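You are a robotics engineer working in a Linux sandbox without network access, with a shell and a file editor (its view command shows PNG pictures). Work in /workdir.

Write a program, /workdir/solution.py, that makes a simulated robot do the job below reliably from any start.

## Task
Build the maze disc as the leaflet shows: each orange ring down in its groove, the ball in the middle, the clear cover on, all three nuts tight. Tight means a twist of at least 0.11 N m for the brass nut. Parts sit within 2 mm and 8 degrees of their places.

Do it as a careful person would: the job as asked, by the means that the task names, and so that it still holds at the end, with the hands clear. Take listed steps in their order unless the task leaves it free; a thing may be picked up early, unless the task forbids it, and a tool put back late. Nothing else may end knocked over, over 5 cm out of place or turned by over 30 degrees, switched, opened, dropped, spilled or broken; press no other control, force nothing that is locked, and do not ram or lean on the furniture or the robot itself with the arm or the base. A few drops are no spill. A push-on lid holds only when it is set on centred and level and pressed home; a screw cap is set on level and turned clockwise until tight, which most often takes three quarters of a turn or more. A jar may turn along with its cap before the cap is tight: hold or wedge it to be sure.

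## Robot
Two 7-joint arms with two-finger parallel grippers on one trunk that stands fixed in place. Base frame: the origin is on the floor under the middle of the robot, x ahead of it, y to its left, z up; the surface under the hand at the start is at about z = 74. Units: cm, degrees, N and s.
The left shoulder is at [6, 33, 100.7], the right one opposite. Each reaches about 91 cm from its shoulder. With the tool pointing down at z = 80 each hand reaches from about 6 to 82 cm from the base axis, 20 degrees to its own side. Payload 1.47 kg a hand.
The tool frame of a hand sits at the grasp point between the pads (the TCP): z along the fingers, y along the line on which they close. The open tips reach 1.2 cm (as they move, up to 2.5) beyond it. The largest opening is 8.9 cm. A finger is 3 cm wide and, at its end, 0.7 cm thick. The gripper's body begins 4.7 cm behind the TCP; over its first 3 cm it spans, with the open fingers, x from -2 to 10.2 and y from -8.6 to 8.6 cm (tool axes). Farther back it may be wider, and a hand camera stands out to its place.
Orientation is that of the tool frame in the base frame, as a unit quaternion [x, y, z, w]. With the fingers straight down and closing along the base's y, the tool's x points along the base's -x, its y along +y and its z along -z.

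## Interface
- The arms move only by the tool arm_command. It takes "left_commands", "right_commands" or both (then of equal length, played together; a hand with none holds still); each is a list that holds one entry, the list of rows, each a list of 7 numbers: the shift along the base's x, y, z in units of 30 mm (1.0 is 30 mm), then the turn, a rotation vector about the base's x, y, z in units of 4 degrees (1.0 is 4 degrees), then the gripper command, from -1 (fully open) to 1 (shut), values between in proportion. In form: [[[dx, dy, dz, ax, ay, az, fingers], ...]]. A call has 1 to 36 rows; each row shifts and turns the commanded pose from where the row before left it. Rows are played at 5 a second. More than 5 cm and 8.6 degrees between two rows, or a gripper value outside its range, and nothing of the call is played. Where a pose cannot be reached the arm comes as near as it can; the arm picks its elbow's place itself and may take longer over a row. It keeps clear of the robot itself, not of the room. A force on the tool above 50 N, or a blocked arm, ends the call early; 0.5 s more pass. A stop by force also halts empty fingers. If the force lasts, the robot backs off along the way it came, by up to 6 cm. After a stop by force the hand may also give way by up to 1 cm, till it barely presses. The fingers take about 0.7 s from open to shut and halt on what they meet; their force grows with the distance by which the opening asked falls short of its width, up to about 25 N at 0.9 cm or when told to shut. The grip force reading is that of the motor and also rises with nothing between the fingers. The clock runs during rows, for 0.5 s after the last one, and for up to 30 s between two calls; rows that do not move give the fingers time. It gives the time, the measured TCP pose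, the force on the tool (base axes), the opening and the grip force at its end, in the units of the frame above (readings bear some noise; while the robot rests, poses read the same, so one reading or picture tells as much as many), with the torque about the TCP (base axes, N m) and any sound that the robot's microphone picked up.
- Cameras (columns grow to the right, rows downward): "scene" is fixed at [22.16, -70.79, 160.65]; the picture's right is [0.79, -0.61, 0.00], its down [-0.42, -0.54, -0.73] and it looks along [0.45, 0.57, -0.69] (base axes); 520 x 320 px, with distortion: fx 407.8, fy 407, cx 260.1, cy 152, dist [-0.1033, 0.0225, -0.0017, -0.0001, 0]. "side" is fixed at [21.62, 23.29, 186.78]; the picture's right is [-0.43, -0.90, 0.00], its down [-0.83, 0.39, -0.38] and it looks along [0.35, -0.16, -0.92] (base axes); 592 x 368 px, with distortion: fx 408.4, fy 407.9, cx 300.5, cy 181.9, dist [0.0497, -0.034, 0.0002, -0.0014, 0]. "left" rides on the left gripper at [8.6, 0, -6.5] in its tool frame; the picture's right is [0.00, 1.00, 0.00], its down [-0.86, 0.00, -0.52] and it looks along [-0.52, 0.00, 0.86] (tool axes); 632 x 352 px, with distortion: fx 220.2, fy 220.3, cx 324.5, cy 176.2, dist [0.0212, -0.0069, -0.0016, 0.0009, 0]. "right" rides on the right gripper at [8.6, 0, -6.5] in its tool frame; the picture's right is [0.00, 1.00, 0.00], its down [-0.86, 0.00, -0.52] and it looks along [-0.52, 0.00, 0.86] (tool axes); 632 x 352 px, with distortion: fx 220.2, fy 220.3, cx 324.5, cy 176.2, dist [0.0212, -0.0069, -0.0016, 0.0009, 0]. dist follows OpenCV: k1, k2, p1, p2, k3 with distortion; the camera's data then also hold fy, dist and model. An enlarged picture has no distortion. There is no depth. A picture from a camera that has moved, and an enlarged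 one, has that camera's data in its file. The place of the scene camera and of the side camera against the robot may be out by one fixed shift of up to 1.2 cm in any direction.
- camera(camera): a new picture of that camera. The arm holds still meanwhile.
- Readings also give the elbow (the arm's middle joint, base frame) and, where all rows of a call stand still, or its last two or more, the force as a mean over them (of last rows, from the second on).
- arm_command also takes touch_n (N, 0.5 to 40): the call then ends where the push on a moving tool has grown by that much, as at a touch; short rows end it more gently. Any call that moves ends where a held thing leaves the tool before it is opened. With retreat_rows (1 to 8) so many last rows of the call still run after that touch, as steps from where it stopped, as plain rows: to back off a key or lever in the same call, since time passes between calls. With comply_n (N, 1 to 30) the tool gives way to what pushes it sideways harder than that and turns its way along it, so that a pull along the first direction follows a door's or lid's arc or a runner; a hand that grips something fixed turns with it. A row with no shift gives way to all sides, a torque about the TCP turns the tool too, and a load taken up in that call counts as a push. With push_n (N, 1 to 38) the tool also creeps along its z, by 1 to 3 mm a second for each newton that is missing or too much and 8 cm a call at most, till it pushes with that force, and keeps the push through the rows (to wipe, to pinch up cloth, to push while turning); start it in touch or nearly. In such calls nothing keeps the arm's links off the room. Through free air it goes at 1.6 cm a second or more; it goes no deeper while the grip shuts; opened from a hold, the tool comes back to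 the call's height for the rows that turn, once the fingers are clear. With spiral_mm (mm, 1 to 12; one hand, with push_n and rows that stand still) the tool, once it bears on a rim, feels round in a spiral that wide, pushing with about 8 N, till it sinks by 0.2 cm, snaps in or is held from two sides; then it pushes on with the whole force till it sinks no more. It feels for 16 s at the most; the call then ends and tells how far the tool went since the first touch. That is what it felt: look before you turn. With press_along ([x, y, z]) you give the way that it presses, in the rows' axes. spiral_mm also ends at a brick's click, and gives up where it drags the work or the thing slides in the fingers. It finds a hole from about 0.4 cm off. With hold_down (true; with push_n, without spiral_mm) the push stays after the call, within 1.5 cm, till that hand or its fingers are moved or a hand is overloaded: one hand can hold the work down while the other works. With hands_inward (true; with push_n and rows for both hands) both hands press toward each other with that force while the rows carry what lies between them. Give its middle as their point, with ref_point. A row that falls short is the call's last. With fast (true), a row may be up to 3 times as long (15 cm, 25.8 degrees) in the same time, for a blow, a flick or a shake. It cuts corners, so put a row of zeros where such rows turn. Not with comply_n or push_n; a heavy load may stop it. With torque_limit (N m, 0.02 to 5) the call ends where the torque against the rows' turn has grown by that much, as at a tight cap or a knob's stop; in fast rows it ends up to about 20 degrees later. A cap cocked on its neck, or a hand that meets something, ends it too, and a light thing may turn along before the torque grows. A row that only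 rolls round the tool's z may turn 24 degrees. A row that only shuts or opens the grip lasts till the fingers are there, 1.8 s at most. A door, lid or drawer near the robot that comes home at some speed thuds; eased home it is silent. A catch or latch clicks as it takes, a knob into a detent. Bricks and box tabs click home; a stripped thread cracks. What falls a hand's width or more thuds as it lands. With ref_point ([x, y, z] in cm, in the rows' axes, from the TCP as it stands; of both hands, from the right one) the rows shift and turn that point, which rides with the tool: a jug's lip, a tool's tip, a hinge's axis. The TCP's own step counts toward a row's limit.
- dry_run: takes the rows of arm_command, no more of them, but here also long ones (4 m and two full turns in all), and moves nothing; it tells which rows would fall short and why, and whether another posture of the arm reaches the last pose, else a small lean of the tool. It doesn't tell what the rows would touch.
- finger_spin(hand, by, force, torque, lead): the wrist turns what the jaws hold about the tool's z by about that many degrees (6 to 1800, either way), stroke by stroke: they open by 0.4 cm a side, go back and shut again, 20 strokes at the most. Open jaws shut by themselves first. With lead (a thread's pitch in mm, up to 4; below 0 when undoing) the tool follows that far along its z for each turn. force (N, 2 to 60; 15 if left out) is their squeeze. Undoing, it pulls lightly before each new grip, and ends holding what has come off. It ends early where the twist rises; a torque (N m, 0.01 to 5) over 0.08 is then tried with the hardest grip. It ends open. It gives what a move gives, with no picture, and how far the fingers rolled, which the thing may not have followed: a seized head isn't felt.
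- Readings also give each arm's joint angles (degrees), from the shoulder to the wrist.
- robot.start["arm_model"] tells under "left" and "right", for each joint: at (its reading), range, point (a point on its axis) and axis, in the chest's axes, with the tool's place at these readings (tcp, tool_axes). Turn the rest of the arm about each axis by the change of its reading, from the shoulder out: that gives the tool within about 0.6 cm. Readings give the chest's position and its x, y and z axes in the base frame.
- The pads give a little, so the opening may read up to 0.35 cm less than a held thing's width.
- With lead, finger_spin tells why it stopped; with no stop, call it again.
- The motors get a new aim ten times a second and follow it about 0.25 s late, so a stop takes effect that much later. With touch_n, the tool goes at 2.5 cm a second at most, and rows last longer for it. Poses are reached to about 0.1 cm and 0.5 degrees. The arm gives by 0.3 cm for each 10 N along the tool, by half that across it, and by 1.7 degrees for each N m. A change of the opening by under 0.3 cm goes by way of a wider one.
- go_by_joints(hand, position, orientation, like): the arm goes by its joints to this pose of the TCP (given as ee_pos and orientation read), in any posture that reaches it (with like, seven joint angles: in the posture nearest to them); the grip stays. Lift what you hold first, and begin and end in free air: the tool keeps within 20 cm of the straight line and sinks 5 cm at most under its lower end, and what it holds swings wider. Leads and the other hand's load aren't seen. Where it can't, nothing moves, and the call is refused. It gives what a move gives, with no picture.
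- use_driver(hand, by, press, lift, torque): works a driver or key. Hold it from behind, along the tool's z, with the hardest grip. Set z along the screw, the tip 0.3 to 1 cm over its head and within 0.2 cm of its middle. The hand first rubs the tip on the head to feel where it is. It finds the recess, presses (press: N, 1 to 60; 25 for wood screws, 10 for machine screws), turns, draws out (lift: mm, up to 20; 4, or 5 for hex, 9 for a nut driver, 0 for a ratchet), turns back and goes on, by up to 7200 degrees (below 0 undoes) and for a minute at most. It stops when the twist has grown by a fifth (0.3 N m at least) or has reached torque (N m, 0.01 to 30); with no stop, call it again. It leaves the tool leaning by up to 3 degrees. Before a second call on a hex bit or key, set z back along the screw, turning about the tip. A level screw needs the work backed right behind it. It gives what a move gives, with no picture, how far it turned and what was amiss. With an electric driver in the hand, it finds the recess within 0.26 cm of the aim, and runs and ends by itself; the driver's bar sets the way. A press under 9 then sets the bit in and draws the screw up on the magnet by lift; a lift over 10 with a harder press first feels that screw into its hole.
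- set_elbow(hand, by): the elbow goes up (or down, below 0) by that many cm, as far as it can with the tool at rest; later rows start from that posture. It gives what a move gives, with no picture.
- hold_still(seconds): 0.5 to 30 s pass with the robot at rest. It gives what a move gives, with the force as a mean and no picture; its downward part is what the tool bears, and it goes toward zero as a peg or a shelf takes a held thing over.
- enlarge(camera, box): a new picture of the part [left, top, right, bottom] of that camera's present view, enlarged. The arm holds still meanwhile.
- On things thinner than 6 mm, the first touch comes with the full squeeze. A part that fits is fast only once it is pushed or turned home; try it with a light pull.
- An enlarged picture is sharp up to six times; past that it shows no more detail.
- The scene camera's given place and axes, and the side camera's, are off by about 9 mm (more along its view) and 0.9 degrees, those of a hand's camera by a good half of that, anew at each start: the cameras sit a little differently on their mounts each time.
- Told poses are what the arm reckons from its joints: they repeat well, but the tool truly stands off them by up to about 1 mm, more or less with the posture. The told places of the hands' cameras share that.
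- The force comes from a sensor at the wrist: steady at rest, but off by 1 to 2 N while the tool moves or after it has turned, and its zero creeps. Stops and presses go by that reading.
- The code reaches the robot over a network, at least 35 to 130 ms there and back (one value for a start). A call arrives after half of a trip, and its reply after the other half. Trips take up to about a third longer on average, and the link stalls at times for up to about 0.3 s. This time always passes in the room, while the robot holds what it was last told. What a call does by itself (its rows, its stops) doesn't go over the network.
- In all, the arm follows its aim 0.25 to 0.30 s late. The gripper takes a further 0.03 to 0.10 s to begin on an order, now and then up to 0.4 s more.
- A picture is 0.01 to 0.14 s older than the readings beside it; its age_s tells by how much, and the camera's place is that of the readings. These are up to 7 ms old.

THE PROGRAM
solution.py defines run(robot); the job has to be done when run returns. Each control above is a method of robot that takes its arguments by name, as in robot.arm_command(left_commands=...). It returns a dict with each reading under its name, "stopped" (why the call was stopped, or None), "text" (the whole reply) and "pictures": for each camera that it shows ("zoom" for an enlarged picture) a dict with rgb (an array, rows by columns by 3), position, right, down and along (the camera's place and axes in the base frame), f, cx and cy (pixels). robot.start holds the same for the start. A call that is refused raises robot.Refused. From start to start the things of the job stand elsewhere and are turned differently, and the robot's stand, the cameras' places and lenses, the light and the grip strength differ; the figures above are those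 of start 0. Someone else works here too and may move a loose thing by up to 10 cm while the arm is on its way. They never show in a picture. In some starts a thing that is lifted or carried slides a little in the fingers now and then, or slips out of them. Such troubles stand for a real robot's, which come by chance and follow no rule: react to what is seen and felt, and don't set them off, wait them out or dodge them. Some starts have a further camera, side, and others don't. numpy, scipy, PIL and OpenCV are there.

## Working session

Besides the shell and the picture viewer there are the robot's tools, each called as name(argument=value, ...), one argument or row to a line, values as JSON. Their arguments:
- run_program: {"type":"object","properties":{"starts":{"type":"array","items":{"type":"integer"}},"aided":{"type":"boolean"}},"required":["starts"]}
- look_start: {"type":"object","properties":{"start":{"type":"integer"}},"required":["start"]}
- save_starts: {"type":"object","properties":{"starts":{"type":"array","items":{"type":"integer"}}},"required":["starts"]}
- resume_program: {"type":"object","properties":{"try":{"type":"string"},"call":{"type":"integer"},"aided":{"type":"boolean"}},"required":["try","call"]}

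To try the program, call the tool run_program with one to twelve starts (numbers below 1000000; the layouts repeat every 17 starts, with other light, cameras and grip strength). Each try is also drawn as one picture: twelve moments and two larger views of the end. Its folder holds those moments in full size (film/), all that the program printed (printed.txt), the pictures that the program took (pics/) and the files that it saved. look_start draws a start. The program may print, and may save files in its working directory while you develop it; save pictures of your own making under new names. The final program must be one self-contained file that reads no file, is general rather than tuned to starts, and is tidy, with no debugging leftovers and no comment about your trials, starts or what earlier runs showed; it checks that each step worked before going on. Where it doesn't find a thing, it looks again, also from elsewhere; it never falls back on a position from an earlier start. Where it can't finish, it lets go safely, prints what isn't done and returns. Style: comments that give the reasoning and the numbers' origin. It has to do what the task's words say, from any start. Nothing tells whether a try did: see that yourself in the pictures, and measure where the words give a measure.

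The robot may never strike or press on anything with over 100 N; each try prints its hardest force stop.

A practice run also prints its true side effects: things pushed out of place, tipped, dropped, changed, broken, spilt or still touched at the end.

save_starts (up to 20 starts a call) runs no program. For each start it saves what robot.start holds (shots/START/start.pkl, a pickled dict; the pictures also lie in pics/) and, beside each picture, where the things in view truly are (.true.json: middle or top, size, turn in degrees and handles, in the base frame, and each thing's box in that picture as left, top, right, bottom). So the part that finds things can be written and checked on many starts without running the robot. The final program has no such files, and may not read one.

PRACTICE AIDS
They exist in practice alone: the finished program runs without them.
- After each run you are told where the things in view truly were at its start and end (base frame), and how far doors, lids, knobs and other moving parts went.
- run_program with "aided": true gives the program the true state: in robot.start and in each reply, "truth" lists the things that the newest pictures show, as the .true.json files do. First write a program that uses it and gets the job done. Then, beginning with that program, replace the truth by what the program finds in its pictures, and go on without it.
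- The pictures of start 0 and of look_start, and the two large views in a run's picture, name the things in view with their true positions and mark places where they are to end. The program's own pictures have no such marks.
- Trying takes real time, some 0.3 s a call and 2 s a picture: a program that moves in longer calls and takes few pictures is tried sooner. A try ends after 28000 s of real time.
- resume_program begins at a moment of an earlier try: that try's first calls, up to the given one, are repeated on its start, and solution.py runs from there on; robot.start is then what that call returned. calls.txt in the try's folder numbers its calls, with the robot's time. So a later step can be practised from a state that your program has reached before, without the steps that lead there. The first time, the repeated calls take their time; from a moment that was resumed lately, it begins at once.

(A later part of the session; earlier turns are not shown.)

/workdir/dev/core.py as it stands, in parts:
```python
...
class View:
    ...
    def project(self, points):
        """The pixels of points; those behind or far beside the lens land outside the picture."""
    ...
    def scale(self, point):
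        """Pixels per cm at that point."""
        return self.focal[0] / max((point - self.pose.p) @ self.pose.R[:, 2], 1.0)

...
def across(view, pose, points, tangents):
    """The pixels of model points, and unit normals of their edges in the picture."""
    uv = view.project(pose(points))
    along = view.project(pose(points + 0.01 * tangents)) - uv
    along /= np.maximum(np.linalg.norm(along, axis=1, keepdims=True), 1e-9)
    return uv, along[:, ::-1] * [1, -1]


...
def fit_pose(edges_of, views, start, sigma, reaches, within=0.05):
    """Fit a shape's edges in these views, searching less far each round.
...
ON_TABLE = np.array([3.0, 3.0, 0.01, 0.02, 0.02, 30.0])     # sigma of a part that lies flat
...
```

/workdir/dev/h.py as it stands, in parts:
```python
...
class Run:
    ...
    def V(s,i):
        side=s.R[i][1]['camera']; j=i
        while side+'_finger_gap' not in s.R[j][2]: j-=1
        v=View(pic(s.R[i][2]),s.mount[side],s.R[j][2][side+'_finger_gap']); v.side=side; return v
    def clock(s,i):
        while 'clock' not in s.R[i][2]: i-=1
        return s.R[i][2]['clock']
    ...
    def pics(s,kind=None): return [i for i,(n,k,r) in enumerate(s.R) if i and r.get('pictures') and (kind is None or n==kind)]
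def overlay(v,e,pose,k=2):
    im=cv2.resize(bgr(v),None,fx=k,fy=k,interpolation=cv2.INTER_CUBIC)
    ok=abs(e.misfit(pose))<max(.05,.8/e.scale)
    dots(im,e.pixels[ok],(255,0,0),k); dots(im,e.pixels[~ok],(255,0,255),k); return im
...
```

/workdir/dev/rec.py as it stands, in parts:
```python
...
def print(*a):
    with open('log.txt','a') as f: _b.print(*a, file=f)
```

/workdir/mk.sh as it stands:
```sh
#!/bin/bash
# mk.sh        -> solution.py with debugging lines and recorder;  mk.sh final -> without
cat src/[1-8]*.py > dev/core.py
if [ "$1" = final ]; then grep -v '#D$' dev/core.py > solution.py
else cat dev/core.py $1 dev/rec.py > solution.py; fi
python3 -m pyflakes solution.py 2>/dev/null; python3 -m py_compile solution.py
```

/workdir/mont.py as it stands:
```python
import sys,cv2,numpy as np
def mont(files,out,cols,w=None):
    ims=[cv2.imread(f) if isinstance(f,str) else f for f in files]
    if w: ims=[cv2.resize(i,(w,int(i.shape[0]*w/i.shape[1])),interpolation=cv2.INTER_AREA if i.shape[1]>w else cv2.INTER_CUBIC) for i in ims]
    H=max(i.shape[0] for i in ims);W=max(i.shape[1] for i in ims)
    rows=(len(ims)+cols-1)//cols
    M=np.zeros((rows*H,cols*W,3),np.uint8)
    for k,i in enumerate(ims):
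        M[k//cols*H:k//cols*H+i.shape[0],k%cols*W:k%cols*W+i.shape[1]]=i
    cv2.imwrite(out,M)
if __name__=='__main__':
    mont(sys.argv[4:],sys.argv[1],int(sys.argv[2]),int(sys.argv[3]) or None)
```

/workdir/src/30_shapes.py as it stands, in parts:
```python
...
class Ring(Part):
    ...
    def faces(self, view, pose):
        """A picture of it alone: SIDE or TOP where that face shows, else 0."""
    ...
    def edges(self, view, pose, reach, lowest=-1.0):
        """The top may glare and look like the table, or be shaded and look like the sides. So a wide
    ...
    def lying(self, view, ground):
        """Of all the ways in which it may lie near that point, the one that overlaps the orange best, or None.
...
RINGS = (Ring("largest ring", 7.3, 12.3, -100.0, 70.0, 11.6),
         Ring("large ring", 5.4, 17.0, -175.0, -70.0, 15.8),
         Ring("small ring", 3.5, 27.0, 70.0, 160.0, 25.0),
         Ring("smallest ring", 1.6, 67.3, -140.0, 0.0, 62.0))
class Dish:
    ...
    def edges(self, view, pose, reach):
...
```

```bash
cd /workdir && cat src/80_job.py
```

```text
# ------------------------------------------------------------------------------ the job
class Job(Hands):
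    """The leaflet's steps, each followed by its check."""

    # ---- getting ready
    def find_dish(self):
        """Its middle, to about 2 cm. If the arms hide it, they move aside, and then look along the table."""
        def views():
            yield from (View(picture) for picture in self.link.robot.start["pictures"].values())
            for arm in self.arms:
                self.park(arm)
            yield View(self.link.call("camera", camera="scene")["pictures"]["scene"])
            for y in (15, 40, -15, -40):
                point = np.array([58.0, y, TABLE_GUESS])
                arm = self.nearest_arm(point)
                self.travel(arm, arm.facing(point, 40, 25))
                yield arm.look()

        for view in views():
            centre, score = spot_dish(view, TABLE_GUESS + FLOOR_HEIGHT)
            print("  dish", centre, score)  #D
            if score > 0.7:
                return centre
        raise Hopeless("the dish is nowhere to be seen")

    def views_of_dish(self, arm, centre, stations):
        views = []
        arm.set_fingers(FULL_OPENING, wait=False)
        for winding, lean, distance in stations:
            pose = arm.facing(centre, distance, winding, lean)
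            while arm.slack(pose) < 2:
                pose = pose.shifted(radial(bearing(arm.shoulder - centre)))
            self.travel(arm, pose)
            views.append(arm.look_at(around(centre, RIM_RADII[1] + 1.5, RIM_HEIGHT)))
        return views

    def feel(self, point, reach):
        """The height of the surface within reach cm of point, felt with the builder's shut fingers, or None."""
        arm = self.builder
        above = point + (reach + fingertip(0)) * UP
        arm.set_fingers(0, wait=False)
        self.travel(arm, Pose.tool(above, arm.yaw_for(above, np.clip(arm.wound(), 30, 330))))
        return arm.pose.p[2] - fingertip(0) if arm.advance(2 * reach, newtons=3) else None

    def calibrate_builder(self, centre):
        """Returns the dish's pose as the builder's calibrated camera has it."""
        arm = self.builder
        # Four rolls tell the camera's shift from the dish's; two leans tell its height from its pitch.
        views = self.views_of_dish(arm, centre, ((25, 0, 21), (110, 0, 21), (200, 0, 21), (290, 0, 21),
                                                 (180, -20, 21), (25, 15, 22)))
        centre = np.r_[align_dish(views[0], centre).p[:2], centre[2]]
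        # Halfway out, the shut fingers span the grooves.
        floor = self.feel(centre + 4.5 * radial(bearing(arm.shoulder - centre)), 3.0)
        if floor is None:
            raise Hopeless("the dish's floor is not where it seems to be")
        centre[2] = floor
        arm.mount, dish, share = calibrate(views, Pose.level(centre), np.array([3, 3, 0.02, 30]))
        print("  calibrated", arm.side, arm.mount, dish.p, dish.yaw, share)  #D
        if share < 0.7:
            raise Hopeless("the dish's grooves cannot be made out")
        return dish

    def prepare(self):
        """Calibrate both hand cameras on the empty dish, and find the parts."""
        dish = Pose.level(self.find_dish())
        for arm in self.arms:
            arm.raise_elbow()
        # The farthest stud is only just within reach, so the exact place decides which arm builds.
        for _ in self.arms:
            if self.builder is not self.nearest_arm(dish.p):
                self.builder = self.nearest_arm(dish.p)
                dish = self.calibrate_builder(dish.p)
        self.bench.set_dish(dish)
        helper = next(arm for arm in self.arms if arm is not self.builder)
        views = self.views_of_dish(helper, dish.p, ((25, 8, 26), (60, 8, 26), (110, 0, 26)))
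        helper.mount = calibrate(views, dish, np.array([0.05, 0.05, 0.05, 0.1]))[0]
        print("  calibrated", helper.side, helper.mount)  #D
        self.survey()
        print("  survey", [(part.name, None if part.missing else part.pose.p) for part in self.bench.parts], self.link.readings["clock"])  #D
        print("  leaflets", np.array(self.bench.leaflets).round().tolist())  #D

    # ---- what all steps share
    def present(self, part, height):
        """Hold the part that high over its seat, knowing how it sits in the fingers.

        It is measured over the plain table, since one orange ring cannot be told from another
        behind it. Over the dish a look confirms that it has not slid since.
        Returns that look and the seat in the dish's frame.
        """
        arm, bench = self.builder, self.bench
        load, plain = arm.load, arm.pose
        for attempt in range(4):
            if attempt:     # each time with something else behind it
                self.travel(arm, plain.shifted(attempt * (2 * UP + 3 * radial(bearing(arm.shoulder - plain.p)))))
            held = part.gauge(arm, load.held, bench.rings_beside(part))
            if held is None:
                continue
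            off = load.grip.hand @ held
            print("    gauge", off.p * 10, turn_vector(off.R))  #D
            if apart(off.p, (0, 0)) > part.leeway[0] or off.tilt > part.leeway[1]:
                raise Trouble(f"the {part.name} has slid in the fingers")
            load.held = held
            cost, seat = self.seat_for(part, held.inverse(), load.grip.width)
            if not np.isfinite(cost):
                raise Trouble(f"the {part.name} cannot be put in as it is held")
            self.travel(arm, seat.shifted(height * UP) @ held.inverse())
            view = arm.look_at(part.outline(arm.pose @ held, 0.5), part.outline(seat, 2.0))
            pose = part.confirm(view.without(bench.rings_beside(part)), view.tool @ held)
            if pose:
                load.held = view.tool.inverse() @ pose
                return view, bench.dish.inverse() @ seat
        raise Trouble(f"it is unclear how the {part.name} sits in the fingers")

    def lower(self, seat, drop):
        """Line the load up drop cm over its seat, and lower it till it touches."""
        arm = self.builder
        hand = seat @ arm.load.held.inverse()
        arm.settle(hand.shifted(drop * UP), within=0.05)
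        arm.advance(drop + 0.5, newtons=3, step=0.1)
        print("    touch", hand.error_to(arm.pose) * [10, 10, 10, 1, 1, 1], arm.reading("ft_force"))  #D

    def wiggle(self, radius, twist):
        """Press lightly, and move the load twice round a circle, twisting it to and fro, so that it finds its way in."""
        arm, phase = self.builder, np.arange(0.0, 721.0, 40.0)
        path = np.c_[radius * radial(phase), np.zeros((len(phase), 2)), twist * np.sin(np.radians(1.5 * phase))]
        why = arm.play(np.diff(path, axis=0, prepend=0, append=0), push_n=5, ref_point=(arm.load_pose.p - arm.pose.p).tolist())
        print("    circle", radius, why, (arm.load_pose.p - self.bench.dish.p) * 10, arm.reading("ft_force"))  #D
        if why:
            raise Trouble(f"the {arm.load.part.name} could not be pressed in ({why})")

    def release(self, opening):
        """A hand that still pressed would spring down by 2 mm as it opens. A stop by touch eases it."""
        arm = self.builder
        arm.advance(0.5, newtons=1.5, step=0.1)
        arm.go(arm.pose.backed(0.12))
        self.let_go(arm, opening)

    # ---- the steps
    def fit_ring(self, ring):
        arm, bench = self.builder, self.bench
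        # 2.4 cm up, its foot clears the rings that are in.
        view, seat = self.present(ring, 2.4)
        # The dish has a little play on its plate. Seen beside the ring, the arm's own error drops out too.
        view = view.without([(ring, view.tool @ arm.load.held), *bench.rings_beside(ring)])
        dish, share = fit_pose(DISH.edges, [view], bench.dish, np.array([0.1, 0.1, 0.01, 0.01, 0.01, 0.3]), (0.2, 0.1))
        print("    dish", bench.dish.error_to(dish) * [10, 10, 10, 1, 1, 1], share)  #D
        if share > 0.6:
            bench.dish = Pose.level([*dish.p[:2], bench.dish.p[2]], dish.yaw)
        seat = bench.dish @ seat
        self.lower(seat, GROOVE_DEPTH + 0.2)
        for radius in (0.05, 0.1, 0.15, 0.2):
            self.wiggle(radius, np.degrees(radius / ring.radius))
            if arm.load_pose.p[2] < seat.p[2] + GROOVE_DEPTH / 3:
                break
        # The hand's height is good to a millimetre or so. In doubt, the look that follows decides.
        if arm.load_pose.p[2] > seat.p[2] + 2 * GROOVE_DEPTH / 3:
            raise Trouble(f"the {ring.name} does not drop into its groove")
        self.release(arm.load.grip.narrow)
        ring.pose, ring.fitted = seat, True
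        self.check_rings()

    def check_rings(self):
        """Look at every ring that is in, since a finger may have lifted a neighbour.

        Two looks from opposite sides tell a ring's height: out of its groove it stands 3 mm higher.
        """
        arm, bench = self.builder, self.bench
        views = {ring: [] for ring in bench.rings if ring.fitted}
        arm.set_fingers(FULL_OPENING, wait=False)
        for winding in sorted((30, 200), key=lambda winding: abs(winding - arm.wound())):
            self.travel(arm, arm.facing(bench.dish.p, 20, winding, -8))
            for ring in views:
                views[ring].append(arm.look_at(ring.outline(ring.pose, 1.0)).without(bench.rings_beside(ring)))
        for ring in views:
            seat = bench.dish @ ring.seats[0]
            # The two postures of the arm may disagree by a millimetre.
            pose, share = fit_pose(ring.upper_edges, views[ring], seat, FREE, (0.16, 0.16, 0.12, 0.12), within=0.1)
            off = seat.inverse() @ pose
            highest = off(around(np.zeros(3), ring.radius))[:, 2].max()
            print("    check", ring.name, off.p * 10, turn_vector(off.R), round(highest * 10, 2), round(share, 2))  #D
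            ring.fitted = share > 0.6 and highest < GROOVE_DEPTH / 2 and apart(off.p, (0, 0)) < 0.2
            ring.pose = seat if ring.fitted else pose
            if not ring.fitted:
                print(f"The {ring.name} is not down in its groove.")

    def middle(self, view):
        """The pocket's middle, by the smallest ring as this view has it, so that the arm's own error drops out."""
        ring = self.bench.rings[-1]
        pose, share = fit_pose(ring.upper_edges, [view], ring.pose, ON_TABLE / 20, (0.16, 0.16, 0.12, 0.08))
        print("    middle", (pose.p - ring.pose.p) * 10, share)  #D
        return (pose if share > 0.6 else ring.pose).p + (GROOVE_DEPTH - POCKET_DEPTH) * UP

    def drop_ball(self, ball):
        """The fingers do not fit inside the smallest ring, so the ball falls the last 1.6 cm."""
        arm, bench = self.builder, self.bench
        view, seat = self.present(ball, 2.0)
        seat = bench.dish @ seat
        over = self.middle(view) - BALL_DRIFT * arm.pose.R[:, 0]
        arm.settle(Pose(over, seat.R).at_height(seat.p[2]) @ arm.load.held.inverse(), within=0.05)
        self.let_go(arm, 2.0)
        self.look_down(arm, bench.dish.p, 19)
        view = arm.look_at(bench.rings[-1].outline(bench.dish, 0.5))
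        aim = Pose.level(self.middle(view))
        pose = ball.measure(view, aim)
        print("    ball", pose and (pose.p - aim.p) * 10)  #D
        ball.pose, ball.missing = pose or aim, pose is None
        # The rest of the 2 mm asked for is for its creep while the nuts go on.
        if ball.missing or apart(pose.p, aim.p) > 0.12:
            raise Trouble("the ball is not in the middle")
        ball.fitted = True

    def free_ball(self):
        """One step toward getting a stray ball out: rings leave, from the middle outward, till the fingers get at it."""
        bench = self.bench
        rings = [ring for ring in bench.rings if bench.in_dish(ring.pose.p)]
        part = rings[-1] if rings and not self.straight_way(bench.ball, bench.ball.pose) else bench.ball
        part.fitted = False
        self.fetch(part)
        self.put_back(self.builder)

    def set_cover(self, cover):
        """A look tells whether it is down. The hand's height does not: the knob may have slid in the fingers."""
        arm, bench = self.builder, self.bench
        above_studs = STUD_TOP - RIM_HEIGHT + 0.3
        seat = bench.dish @ self.present(cover, above_studs + 1.5)[1]
        self.lower(seat, above_studs)
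        for radius in (0.0, 0.1, 0.2, 0.3):
            if radius:
                self.wiggle(radius, np.degrees(radius / STUD_RADIUS))
            if cover.lies_at(arm.look(), seat):
                break
        else:
            raise Trouble("the cover does not drop over the studs")
        self.release(arm.load.grip.opening)
        cover.pose = seat
        if not cover.lies_at(arm.look(), seat):
            raise Trouble("the cover does not lie flat on the dish")
        cover.fitted = True

    def start_nut(self, nut):
        """Set the nut on its stud, and return its seat. Spinning a nut may have turned the dish on its plate."""
        arm, bench = self.builder, self.bench
        for height in (3.0, 4.0, 5.0):
            view, seat = self.present(nut, height)
            tip = find_stud(view, bench.dish(nut.stud))
            if tip is not None and abs(apart(tip, bench.dish.p) - STUD_RADIUS) < 0.3:
                break
        else:
            raise Trouble(f"the stud for {nut.name} cannot be made out")
        bench.dish = Pose.level(bench.dish.p, bearing(tip - bench.dish.p) - bearing(nut.stud))
        seat = (bench.dish @ seat).shifted(tip - bench.dish(nut.stud))
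        self.lower(seat.at_height(tip[2] - NUT_LEAD_IN), NUT_LEAD_IN + 0.3)
        # On the stud's end it would stand 5 mm higher, and beside the stud 5 mm lower.
        if arm.load_pose.p[2] > tip[2] - NUT_LEAD_IN + 0.1:
            arm.play(np.zeros((3, 6)), push_n=6, spiral_mm=2)
            print("    spiral", (arm.load_pose.p - tip) * 10)  #D
        if abs(arm.load_pose.p[2] - tip[2] + NUT_LEAD_IN) > 0.25:
            raise Trouble(f"{nut.name} does not go onto its stud")
        return seat

    def spin(self, by, torque):
        """Spin the nut between the builder's fingers, clockwise by that much. Returns why that ended, or an empty text."""
        arm = self.builder
        reply = self.link.call("finger_spin", hand=arm.side, by=by, lead=STUD_PITCH_MM * float(np.sign(by)), torque=torque)
        print("    spin", reply["stopped"], reply.get("fingers rolled"), arm.pose.p, arm.opening, reply.get("sound"))  #D
        return reply["stopped"] or ""

    def run_down(self, seat, grip):
        """Turn the nut nearly home: 15 strokes of 140 degrees, of the six turns that the stud has thread for.

        The ball lies loose and creeps when the dish is shaken. So each stroke is lined up on the stud anew,
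        and the fingers open and close by steps, to a light grip of 8 N that would slip on a jammed nut.
        """
        arm, point = self.builder, (seat @ grip.hand).p

        def hand(winding, rise=0.0):
            return Pose.tool(point + rise * UP, arm.yaw_for(point, winding))

        def ease_fingers(*margins):
            for margin in margins:
                arm.set_fingers(grip.width + margin, wait=False)
                arm.play(np.zeros((1, 6)))

        middle = min(range(100, 261, 20), key=lambda middle: max(
            self.strain(arm, hand(middle + roll), grip.opening) for roll in range(-70, 71, 35)))
        lead = STUD_PITCH_MM / 10 * 140 / 360
        for left in range(15, 0, -1):
            ease_fingers(0.05, 0.4, 0.75)
            arm.settle(hand(middle + 70 * arm.sign, left * lead), within=0.06)
            ease_fingers(0.4, 0.05, -0.3)
            arm.go(hand(middle - 70 * arm.sign, (left - 1) * lead))
        ease_fingers(0.05, 0.4, 0.75)
        print("    ran down", middle, arm.pose.p)  #D
        return hand(middle)

    def tighten(self, hand, grip):
        """Return the twist that the nut has taken. There are calls enough for one that has only now caught the thread."""
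        arm, twist = self.builder, 0.0
        for _ in range(8):
            arm.settle(hand, within=0.06)
            why = self.spin(360, TWIST_AIM)
            arm.set_fingers(grip.opening, wait=False)
            slip = re.search(r"slip, at about ([\d.]+) N m", why)
            twist = max(twist, float(slip[1]) if slip else TWIST_AIM * ("torque asked" in why))
            if twist >= (TWIST_NEEDED + TWIST_AIM) / 2 or (why and not slip):
                break
        return twist

    def screw_on(self, nut):
        arm, bench = self.builder, self.bench
        seat = self.start_nut(nut)
        grip, arm.load, nut.pose = arm.load.grip, None, seat
        twist = self.tighten(self.run_down(seat, grip), grip)
        arm.go(bench.over(arm.pose), step=1.0)
        top = self.feel(seat.p + NUT_HEIGHT * UP, 1.0)
        print("    nut check", top and (top - seat.p[2] - NUT_HEIGHT) * 10, twist)  #D
        if top is None or top < bench.dish(nut.stud)[2] + 0.3:
            nut.missing = True
            raise Trouble(f"{nut.name} is not on its stud")
        # Felt heights are good to half a millimetre, and one turn less would leave it 0.8 mm higher.
        if twist < TWIST_NEEDED or top > seat.p[2] + NUT_HEIGHT + 0.12:
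            self.unscrew(nut, seat.at_height(top - NUT_HEIGHT), grip)
            raise Trouble(f"{nut.name} did not come tight on the cover")
        nut.fitted = True

    def unscrew(self, nut, pose, grip):
        """Take off a nut that has jammed or has not caught the thread, and end holding it."""
        arm = self.builder
        arm.set_fingers(grip.opening, wait=False)
        self.travel(arm, (pose @ grip.hand).backed(1.5))
        arm.settle(pose @ grip.hand, within=0.05)
        # A call undoes two and a half turns. It may take more twist than the nut was given.
        why = next(filter(None, (self.spin(-1800, 2.5 * TWIST_AIM) for _ in range(4))), "")
        arm.fingers = 1.0
        if not grip.fits(arm.opening):
            arm.set_fingers(grip.opening)
            raise Hopeless(f"{nut.name} neither comes tight nor comes off ({why})")
        arm.load = Load(nut, grip, grip.hand.inverse())

    def build(self):
        """Always do the first step that is not done, anew after a slip, a missed grip or a failed check."""
        bench = self.bench
        self.prepare()
        steps = {Ring: self.fit_ring, Ball: self.drop_ball, Cover: self.set_cover, Nut: self.screw_on}
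        attempts = dict.fromkeys(bench.parts, 0)
        while part := next((part for part in bench.parts if not part.fitted), None):
            attempts[part] += 1
            if attempts[part] > 12:
                raise Hopeless(f"the {part.name} could not be fitted in twelve attempts")
            try:
                self.recover()
                if part.missing:
                    self.search(part)
                if not (bench.ball.fitted or bench.ball.missing) and bench.in_dish(bench.ball.pose.p):
                    self.free_ball()
                    continue
                self.fetch(part)
                steps[type(part)](part)
                print(f"FITTED {part.name} t={self.link.readings['clock']}")  #D
            except Trouble as trouble:
                print(f"Trying again: {trouble}.")

    def leave(self):
        """Set down whatever is still held, and take both hands away."""
        for action in (self.recover, *(functools.partial(self.park, arm) for arm in self.arms)):
            with contextlib.suppress(Trouble):
                action()


def run(robot):
    job = Job(robot)
    try:
        job.build()
    except (Trouble, Hopeless) as reason:
        print(f"Stopped: {reason}.")
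    job.leave()
    undone = [part.name for part in job.bench.parts if not part.fitted]
    print(f"Not fitted: {', '.join(undone)}." if undone else "The maze disc is built and its nuts are tight.")
```

```bash
cd /workdir && ./mk.sh && cat dev/h.py dev/q1.py dev/rs.py dev/x_lost.py dev/x_tumble.py && grep -n -A400 "" runs/041_start112/log.txt | grep -v settle | sed -n 1,120p | cut -c1-200
```

```text
from rp import *
import core
from core import *
class Run:
    def __init__(s,d):
        s.d=d; s.R=records(d); L=open(f'/workdir/runs/{d}/log.txt').read()
        s.log=L; s.mount={'left':np.zeros(6),'right':np.zeros(6)}
        for side,x in re.findall(r'calibrated (\w+) \[([^\]]*)\]',L): s.mount[side]=np.array(x.split(),float)
        g=re.findall(r'calibrated (?:\w+ )?\[[^\]]*\] \[([^\]]*)\] (\S+)',L)
        if g: s.dish=Pose.level(np.array(g[-1][0].split(),float),float(g[-1][1]))
        m=[np.array(x.split(),float) for x in re.findall(r'calibrated \[([^\]]*)\]',L)]
        if len(m)>1: s.mount=dict(zip(('left','right'),m if [k['camera'] for n,k,r in s.R if n=='enlarge'][0]=='left' else m[::-1]))
        s.start=int(d.split('start')[1].split('_')[0])
    def V(s,i):
        side=s.R[i][1]['camera']; j=i
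        while side+'_finger_gap' not in s.R[j][2]: j-=1
        v=View(pic(s.R[i][2]),s.mount[side],s.R[j][2][side+'_finger_gap']); v.side=side; return v
    def clock(s,i):
        while 'clock' not in s.R[i][2]: i-=1
        return s.R[i][2]['clock']
    def fitted(s): return {n:float(t) for n,t in re.findall(r'FITTED (.*) t=(\S+)',s.log)}
    def show(s,I,cols=3,w=632,out='/workdir/dev/o.png'): os.system(f'cd /workdir; python3 mont.py {out} {cols} {w} '+' '.join(list(s.R[i][2]['pictures'].values())[0]['file'] for i in I))
    def calls(s,t0,t1,side='left'):
        for i,(n,k,r) in enumerate(s.R):
            if i and t0<=s.clock(i)<=t1:
                if 'left_ee_pos' not in r: print(i,n); continue
                rows=k.get(side+'_commands',[[]])[0]
                print(i,n[:6],r['clock'],len(rows),rows and round(rows[-1][6],2),{a:b for a,b in k.items() if a in('touch_n','push_n','spiral_mm')} or '',r[side+'_ee_pos'],r[side+'_finger_gap'],r[side+'_grip_force'],r[side+'_ft_force'],r.get('sound') or '',(r['stopped'] or '')[:70])
    def pics(s,kind=None): return [i for i,(n,k,r) in enumerate(s.R) if i and r.get('pictures') and (kind is None or n==kind)]
def overlay(v,e,pose,k=2):
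    im=cv2.resize(bgr(v),None,fx=k,fy=k,interpolation=cv2.INTER_CUBIC)
    ok=abs(e.misfit(pose))<max(.05,.8/e.scale)
    dots(im,e.pixels[ok],(255,0,0),k); dots(im,e.pixels[~ok],(255,0,255),k); return im
def surveys():
    for d in sorted(glob.glob('/workdir/runs/01[12]_start*')):
        r=Run(os.path.basename(d)); r.notes=pickle.load(open(d+'/notes.pkl','rb')); yield r
from h import *
r=Run('039_start112'); g=RINGS[3]
for i in (216,226,230,235,245,284,344,402):
    p=g.measure(r.V(i),Pose.level([47.5,-12.5,73.96])); print(i,p and (p(g.middle),round(p.tilt)))
"""rs.py RUN CLOCK [stub.py]: solution.py that goes on from that moment of an earlier try. Prints the call number."""
import sys,base64,subprocess
from h import *
run,t=sys.argv[1],float(sys.argv[2]); r=Run(run)
i=max(i for i,(n,k,x) in enumerate(r.R) if 'left_ee_pos' in x and x['clock']<=t+.05)
st=dict(r.R[0][2]); st['pictures']={k:{**p,'rgb':np.zeros(p['rgb'].shape,np.uint8)} for k,p in st['pictures'].items()}
F=[n for n,x in r.fitted().items() if x<=t+.05]
poses={}
for name,p,yaw in re.findall(r'identify (.*?) \[.*?\] \(array\(\[([^\]]*)\]\), np.float64\(([^)]*)\)',r.log.split('  survey')[0]):
    poses[name]=(np.array(p.split(','),float),float(yaw))
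for name,p in re.findall(r"\('(nut \d|ball)', array\(\[([^\]]*)\]",re.search(r'  survey.*',r.log)[0]): poses[name]=(np.array(p.split(','),float),0.)
homes={}
for name,tt,p,yaw in re.findall(r'take (.*?) (?:left|right) at .* t=(\S+)\n(?:      .*\n)*    look \(array\(\[([^\]]*)\]\), np.float64\(([^)]*)\)',r.log):
    p=np.array(p.split(','),float)
    if float(tt)<t and name in F and apart(p,r.dish.p)>11: poses[name]=(p,float(yaw))
leaf=eval(re.search(r'leaflets (.*)',r.log)[1].replace('inf','np.inf'))
builder=re.findall(r'calibrated (\w+) \[[^\]]*\] \[',r.log)[-1]
import zlib
S=base64.b64encode(zlib.compress(pickle.dumps(dict(start=st,mount=r.mount,dish=(r.dish.p,r.dish.yaw),F=F,poses=poses,leaf=leaf,builder=builder)))).decode()
open('state.py','w').write(f'''
import base64 as _b64, zlib as _z, pickle as _p
_S=_p.loads(_z.decompress(_b64.b64decode("{S}")))
_init=Hands.__init__
def _new(self, robot):
    now=robot.hold_still(seconds=0.5)
    robot.start={{**_S['start'], **{{k:v for k,v in now.items() if k!='pictures'}}}}
    _init(self, robot)
    b=self.bench; b.set_dish(Pose.level(*_S['dish'])); b.leaflets=[tuple(l) for l in _S['leaf']]
    for a in self.arms:
        a.mount=_S['mount'][a.side]
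        if a.side==_S['builder']: self.builder=a
    for p in b.parts:
        if p.name in _S['poses']: p.pose=p.home=Pose.level(*_S['poses'][p.name]); p.missing=False
        if p.name in _S['F']: p.fitted=True; p.missing=False; p.pose=b.dish@p.seats[0]
Hands.__init__=_new
Job.prepare=lambda self: self.survey() if globals().get('SURVEY') else None
'''+''.join(open('/workdir/'+f).read() for f in sys.argv[3:]))
subprocess.run('./mk.sh dev/state.py',shell=True,cwd='/workdir')
print('resume',run,'call',i,'fitted',F)
_b0=Job.build
def _build(self):
    g=self.bench.rings[-1]; g.pose=g.home=Pose.level([44.5,-7.9,self.bench.table]); g.missing=True
    _b0(self)
Job.build=_build
def _truth(self,p):
    arm=self.nearest_arm(p); self.look_down(arm,np.r_[p[:2],self.bench.table],30)
    T=self.link.call('camera',camera=arm.side).get('truth') or []; T=T['things'] if isinstance(T,dict) else T
    return [(t['centre'],t.get('tilt')) for t in T if 'nut' in t['name'] and apart(t['centre'],p)<25]
def _build(self):
    b,arm=self.bench,self.builder; rng=np.random.default_rng(SEED); self.survey()
    nut=b.nuts[0]
    for k,where in enumerate(WHERE+[None]):
        t0=self.link.readings['clock']
        for a in range(5):
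            try:
                self.recover(); self.fetch(nut)
                if self.present(nut,3.0): break
            except Trouble as t: print('TROUBLE',t)
            except Hopeless as t:
                print('HOPELESS',t); nut.missing=False; nut.pose=Pose.level((0,0,0)); nut=b.nuts[(b.nuts.index(nut)+1)%3]
        print('GOT',k,'after',round(self.link.readings['clock']-t0),'s, attempts',a+1)
        if where is None: break
        if where=='cover': p=b.dish.p+rng.uniform(4,6)*radial(rng.uniform(0,360)); z=3.3+4.0
        else:
            P,S=b.free_places(nut); P=P[(S>3)&(abs(apart(P,arm.shoulder)-54)<10)&(abs(P[:,1]-b.dish.p[1])<40)&(P[:,0]>44)]
            p=P[rng.integers(len(P))].copy(); z=rng.uniform(4,8)
        p[2]=b.table+z; lean=-rng.uniform(35,60)
        hand=Pose.tool(p,arm.yaw_for(p,rng.uniform(50,110)),lean)
        try:
            self.travel(arm,hand.at_height(b.level+2)); arm.go(hand,step=1.5)
            arm.set_fingers(4); arm.load=None; arm.play(np.zeros((6,6))); arm.go(arm.pose.at_height(b.level+3))
        except Trouble as t: print('in dropping',t); arm.set_fingers(4); arm.load=None
        nut.pose,nut.missing=Pose.level([*p[:2],b.ground(p)]),True
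        print('DROP',k,where,p,_truth(self,p))
Job.build=_build
1:      ring share 0.7272727272727273
2:      ring toppled 180 0.8389830508474576 0.7272727272727273 [0.69 0.81 0.5  0.46 0.43]
3:    identify smallest ring [ 47.8  -13.    73.96] (array([ 47.78, -13.04,  75.76]), np.float64(83.6), np.float64(180.0))
4:  stand up 180 98 [37.18  5.5  75.84] 87.53606854021933
5:  take smallest ring right at [ 48.13 -13.62  77.11] lean 20 winding 263 slack 24.3 t=451.4
6:      ring share 0.7384615384615385
7:      ring toppled 180 0.9 0.7384615384615385 [0.76 0.94 0.57 0.59 0.68]
8:    look (array([ 47.79, -13.12,  75.76]), np.float64(-97.5), np.float64(180.0), array([ 0.12, -0.81, -0.  ])) [  8.3  14.5   6.2 122.6  22.9  51.4  57.3]
11:    grip False 3.52 3.6 27.8 [-0.66 -0.41  0.37]
12:  put down smallest ring [37.18  5.5  75.84] 132
13:    joints [-15.2, 56.5, 43.3, 85.7, 16.8, 82.9, -125.4] [32.61, -36.54, 113.68]
14:      ring share 0.0
15:      ring share 0.0
16:      ring share 0.0
17:    identify smallest ring [55.03  2.5  73.96] None
18:      ring share 0.22641509433962265
19:      ring toppled 90 0.5166666666666667 0.18072289156626506 [0.29 0.3  0.85 0.84 0.77]
20:    identify smallest ring [37.33  6.1  73.96] None
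21:      ring share 0.0
22:      ring share 0.0
23:      ring share 0.0
24:    identify smallest ring [57.13  6.7  73.96] None
25:      ring share 0.0
26:      ring share 0.0
27:      ring share 0.0
28:    identify smallest ring [59.08  5.65 73.96] None
29:      ring share 0.2158273381294964
30:      ring toppled 90 0.6595744680851063 0.16161616161616163 [0.44 0.43 0.94 0.92 0.88]
31:    identify smallest ring [37.18  6.1  73.96] (array([37.81,  5.27, 75.46]), np.float64(140.7), np.float64(90.0))
32:  stand up 90 50 [42.93 -2.48 75.11] 177.51107621393314
33:  take smallest ring right at [37.11  5.84 78.7 ] lean 0 winding 181 slack 22.6 t=527.0
34:      ring share 0.24812030075187969
35:      ring toppled 90 0.6631578947368421 0.11702127659574468 [0.49 0.48 0.94 0.94 0.87]
36:    look (array([36.6 ,  6.68, 75.76]), np.float64(43.9), np.float64(90.0), array([-12.15,  14.06,   3.04])) [ 23.9  17.7  28.6 120.3 -11.9  45.    9.1]
37:  stand up 90 50 [42.03 -1.42 75.34] 182.4889237860669
38:  take smallest ring right at [37.3   6.11 79.  ] lean 0 winding 180 slack 22.3 t=546.0
39:      ring share 0.26277372262773724
40:      ring toppled 90 0.6704545454545454 0.2 [0.48 0.48 0.95 0.95 0.87]
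41:    look (array([36.57,  6.67, 75.76]), np.float64(43.8), np.float64(90.0), array([-0.23, -0.02,  0.  ])) [ 23.8  17.9  28.7 120.2 -11.9  44.2   8.5]
44:    grip False 1.84 1.8 28.1 [ 0.43  0.29 -0.28]
45:  put down smallest ring [42.03 -1.42 75.34] 33
46:    joints [47.5, 25.5, 17.8, 111.1, -46.4, 71.9, 50.5] [16.41, -19.29, 125.02]
47:      ring share 0.6476190476190476
48:      ring share 0.6460176991150443
49:      ring share 0.6460176991150443
50:      ring toppled 180 0.7553191489361702 0.5316455696202531 [0.6  0.7  0.41 0.4  0.41]
51:    identify smallest ring [42.78 -2.62 73.96] (array([42.73, -2.59, 75.76]), np.float64(-92.0), np.float64(180.0))
52:  stand up 180 98 [ 50.83 -14.77  75.84] 87.47777811569085
53:  take smallest ring right at [42.47 -1.97 77.11] lean 20 winding 107 slack 21.3 t=579.0
54:      ring share 0.7175572519083969
55:      ring toppled 180 0.8760330578512396 0.7175572519083969 [0.75 0.92 0.57 0.59 0.68]
56:    look (array([42.69, -2.55, 75.76]), np.float64(102.4), np.float64(180.0), array([-0.4,  0.4, -0. ])) [ 42.3  19.6   8.6 114.2 -24.3  58.4 -47.3]
59:    grip False 3.52 3.6 27.9 [ 0.26 -0.19 -0.13]
60:  put down smallest ring [ 50.83 -14.77  75.84] 103
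61:    joints [-19.7, 46.0, 7.4, 86.3, 40.8, 92.6, -141.3] [29.5, -40.71, 117.31]
62:      ring share 0.125
63:      ring toppled 90 0.5481481481481482 0.19736842105263158 [0.31 0.33 0.9  0.87 0.8 ]
64:    identify smallest ring [ 50.98 -13.72  73.96] None
65:      ring share 0.0
66:      ring share 0.0
67:      ring share 0.0
68:    identify smallest ring [57.28  0.4  73.96] None
69:      ring share 0.0
70:      ring share 0.0
71:      ring share 0.0
72:    identify smallest ring [65.98  4.15 73.96] None
73:      ring share 0.16030534351145037
74:      ring toppled 90 0.8141592920353983 0.1368421052631579 [0.43 0.4  0.92 0.81 0.77]
75:    identify smallest ring [ 51.28 -14.    73.96] (array([ 51.24, -14.82,  75.46]), np.float64(110.7), np.float64(90.0))
76:  stand up 90 50 [42.96  1.55 75.11] 177.64295350385828
77:  take smallest ring right at [ 50.93 -13.98  78.7 ] lean 0 winding 182 slack 23.6 t=652.2
78:      ring share 0.21897810218978103
79:      ring toppled 90 0.5393258426966292 0.13402061855670103 [0.49 0.49 0.94 0.93 0.87]
80:    look None [ 20.7  13.8   2.2 123.   -1.   43.3   2.8]
81:      ring share 0.0
82:      ring share 0.0
83:      ring share 0.0
84:    identify smallest ring [56.94  0.63 73.96] None
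85:      ring share 0.16379310344827586
86:      ring toppled 90 0.6696428571428571 0.09333333333333334 [0.32 0.34 0.91 0.88 0.81]
87:    identify smallest ring [ 51.09 -13.92  73.96] (array([ 51.19, -14.91,  75.46]), np.float64(110.7), np.float64(90.0))
88:  stand up 90 50 [41.   -5.49 75.11] 177.70762186485265
89:  take smallest ring left at [ 50.87 -14.07  78.7 ] lean 0 winding 67 slack 7.4 t=672.7
90:      ring share 0.27941176470588236
91:      ring toppled 90 0.6386554621848739 0.1919191919191919 [0.47 0.46 0.94 0.84 0.86]
92:    look None [ 24.9  47.7  31.9  75.8 -25.5  63.6 -99.7]
93:      ring share 0.0
94:      ring share 0.0
95:      ring share 0.0
96:    identify smallest ring [56.89  0.84 73.96] None
97:      ring share 0.25471698113207547
98:      ring toppled 90 0.646551724137931 0.18181818181818182 [0.32 0.34 0.91 0.88 0.82]
99:    identify smallest ring [ 51.04 -13.86  73.96] None
100:      ring share 0.0
101:      ring share 0.0
102:      ring share 0.0
103:    identify smallest ring [57.28  0.4  73.96] None
104:      ring share 0.0
105:      ring share 0.0
106:      ring share 0.0
107:    identify smallest ring [66.13  3.85 73.96] None
108:      ring share 0.145985401459854
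109:      ring toppled 90 0.7946428571428571 0.12941176470588237 [0.43 0.4  0.94 0.82 0.77]
110:    identify smallest ring [ 51.13 -13.85  73.96] (array([ 51.23, -14.84,  75.46]), np.float64(110.6), np.float64(90.0))
111:  stand up 90 50 [42.96  1.55 75.34] 177.64295350385828
112:  take smallest ring right at [ 48.97 -14.73  77.94] lean -40 winding 182 slack 38.4 t=735.8
113:      ring share 0.16666666666666666
114:      ring toppled 90 0.5130434782608696 0.15306122448979592 [0.39 0.39 0.9  0.84 0.83]
115:    look None [-46.1  30.4  84.8 160.8  51.6 -44.6 -51.4]
116:      ring share 0.12403100775193798
117:      ring toppled 90 0.5259259259259259 0.10588235294117647 [0.32 0.34 0.92 0.88 0.82]
118:    identify smallest ring [ 51.08 -13.79  73.96] None
119:      ring share 0.0
120:      ring share 0.0
121:      ring share 0.0
122:    identify smallest ring [57.28  0.4  73.96] None
123:      ring share 0.18705035971223022
124:      ring toppled 90 0.7927927927927928 0.1724137931034483 [0.43 0.4  0.94 0.82 0.77]
125:    identify smallest ring [ 51.13 -13.85  73.96] (array([ 51.22, -14.86,  75.46]), np.float64(110.6), np.float64(90.0))
126:  stand up 90 50 [42.96  1.55 75.11] 177.64295350385828
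```

```bash
cd /workdir/dev && cat > q3.py <<'E'
from h import *
r=Run('041_start112')
I=[i for i in r.pics('enlarge') if 500<r.clock(i)<900]
print([(i,r.clock(i)) for i in I])
E
python3 q3.py
```

```text
[(29, 510.4), (30, 510.4), (32, 520.5), (35, 527.0), (36, 527.0), (37, 527.0), (41, 546.0), (43, 551.0), (55, 579.0), (57, 589.0), (69, 619.7), (73, 637.4), (78, 652.2), (79, 652.2), (80, 652.2), (82, 663.1), (85, 672.7), (86, 672.7), (89, 689.0), (93, 703.6), (94, 703.6), (98, 720.9), (103, 735.8), (104, 735.8), (105, 735.8), (107, 746.8), (112, 760.5), (118, 783.7), (123, 798.7), (124, 798.7), (126, 808.9), (129, 818.8), (133, 836.5), (140, 853.5), (141, 853.5), (142, 853.5), (145, 870.9)]
```

```bash
cd /workdir/dev && cat > q3.py <<'E'
from h import *
r=Run('041_start112'); g=RINGS[3]
ims=[]
for i,p in ((29,[37.33,6.1]),(41,[37.2,6.1]),(69,[51,-13.8]),(73,[51,-13.8]),(82,[51,-13.8]),(89,[51,-13.8]),(107,[51,-13.8]),(112,[51,-13.8]),(129,[51,-13.8])):
    v=r.V(i); o=g.lying(v,np.r_[p,73.96])
    if o is None: print(i,None); continue
    o2,m=fit_pose(g.edges,[v],o,ON_TABLE/10,(0.25,0.12,0.08))
    e=g.edges(v,o2,0.08)
    im=overlay(v,e,o2,1)
    uv,_=across(v,o2,g.points,g.tangents)
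    c=v.project(o2(g.middle)); s=v.scale(o2.p)*3.4
    f=g.faces(v,o2); 
    for cnt in cv2.findContours((f>0).astype(np.uint8),cv2.RETR_LIST,cv2.CHAIN_APPROX_NONE)[0]: cv2.drawContours(im,[cnt],-1,(0,160,0),1)
    M=np.array([[200/s,0,200-c[0]*200/s],[0,200/s,200-c[1]*200/s]])
    ims.append(cv2.warpAffine(im,M,(400,400))); print(i,g.table,round(m,2),o2(g.middle))
while len(ims)%3: ims.append(0*ims[0])
cv2.imwrite('o.png',np.vstack([np.hstack(ims[k:k+3]) for k in range(0,len(ims),3)]))
E
python3 q3.py
```

```text
29 None
41 [0.51 0.51 0.9  0.9  0.86] 0.54 [37.61  6.71 75.76]
69 [0.31 0.33 0.88 0.86 0.81] 0.51 [ 50.32 -14.14  75.46]
73 [0.57 0.62 0.86 0.77 0.68] 0.43 [ 50.8  -14.66  75.46]
82 [0.52 0.51 0.9  0.89 0.85] 0.36 [ 51.39 -13.71  75.46]
89 [0.46 0.47 0.79 0.76 0.77] 0.34 [ 51.31 -14.44  75.46]
107 [0.38 0.38 0.86 0.81 0.8 ] 0.39 [ 51.54 -13.65  75.46]
112 [0.32 0.33 0.89 0.88 0.81] 0.56 [ 50.36 -14.12  75.46]
129 [0.31 0.33 0.85 0.84 0.78] 0.53 [ 50.35 -14.16  75.46]
```

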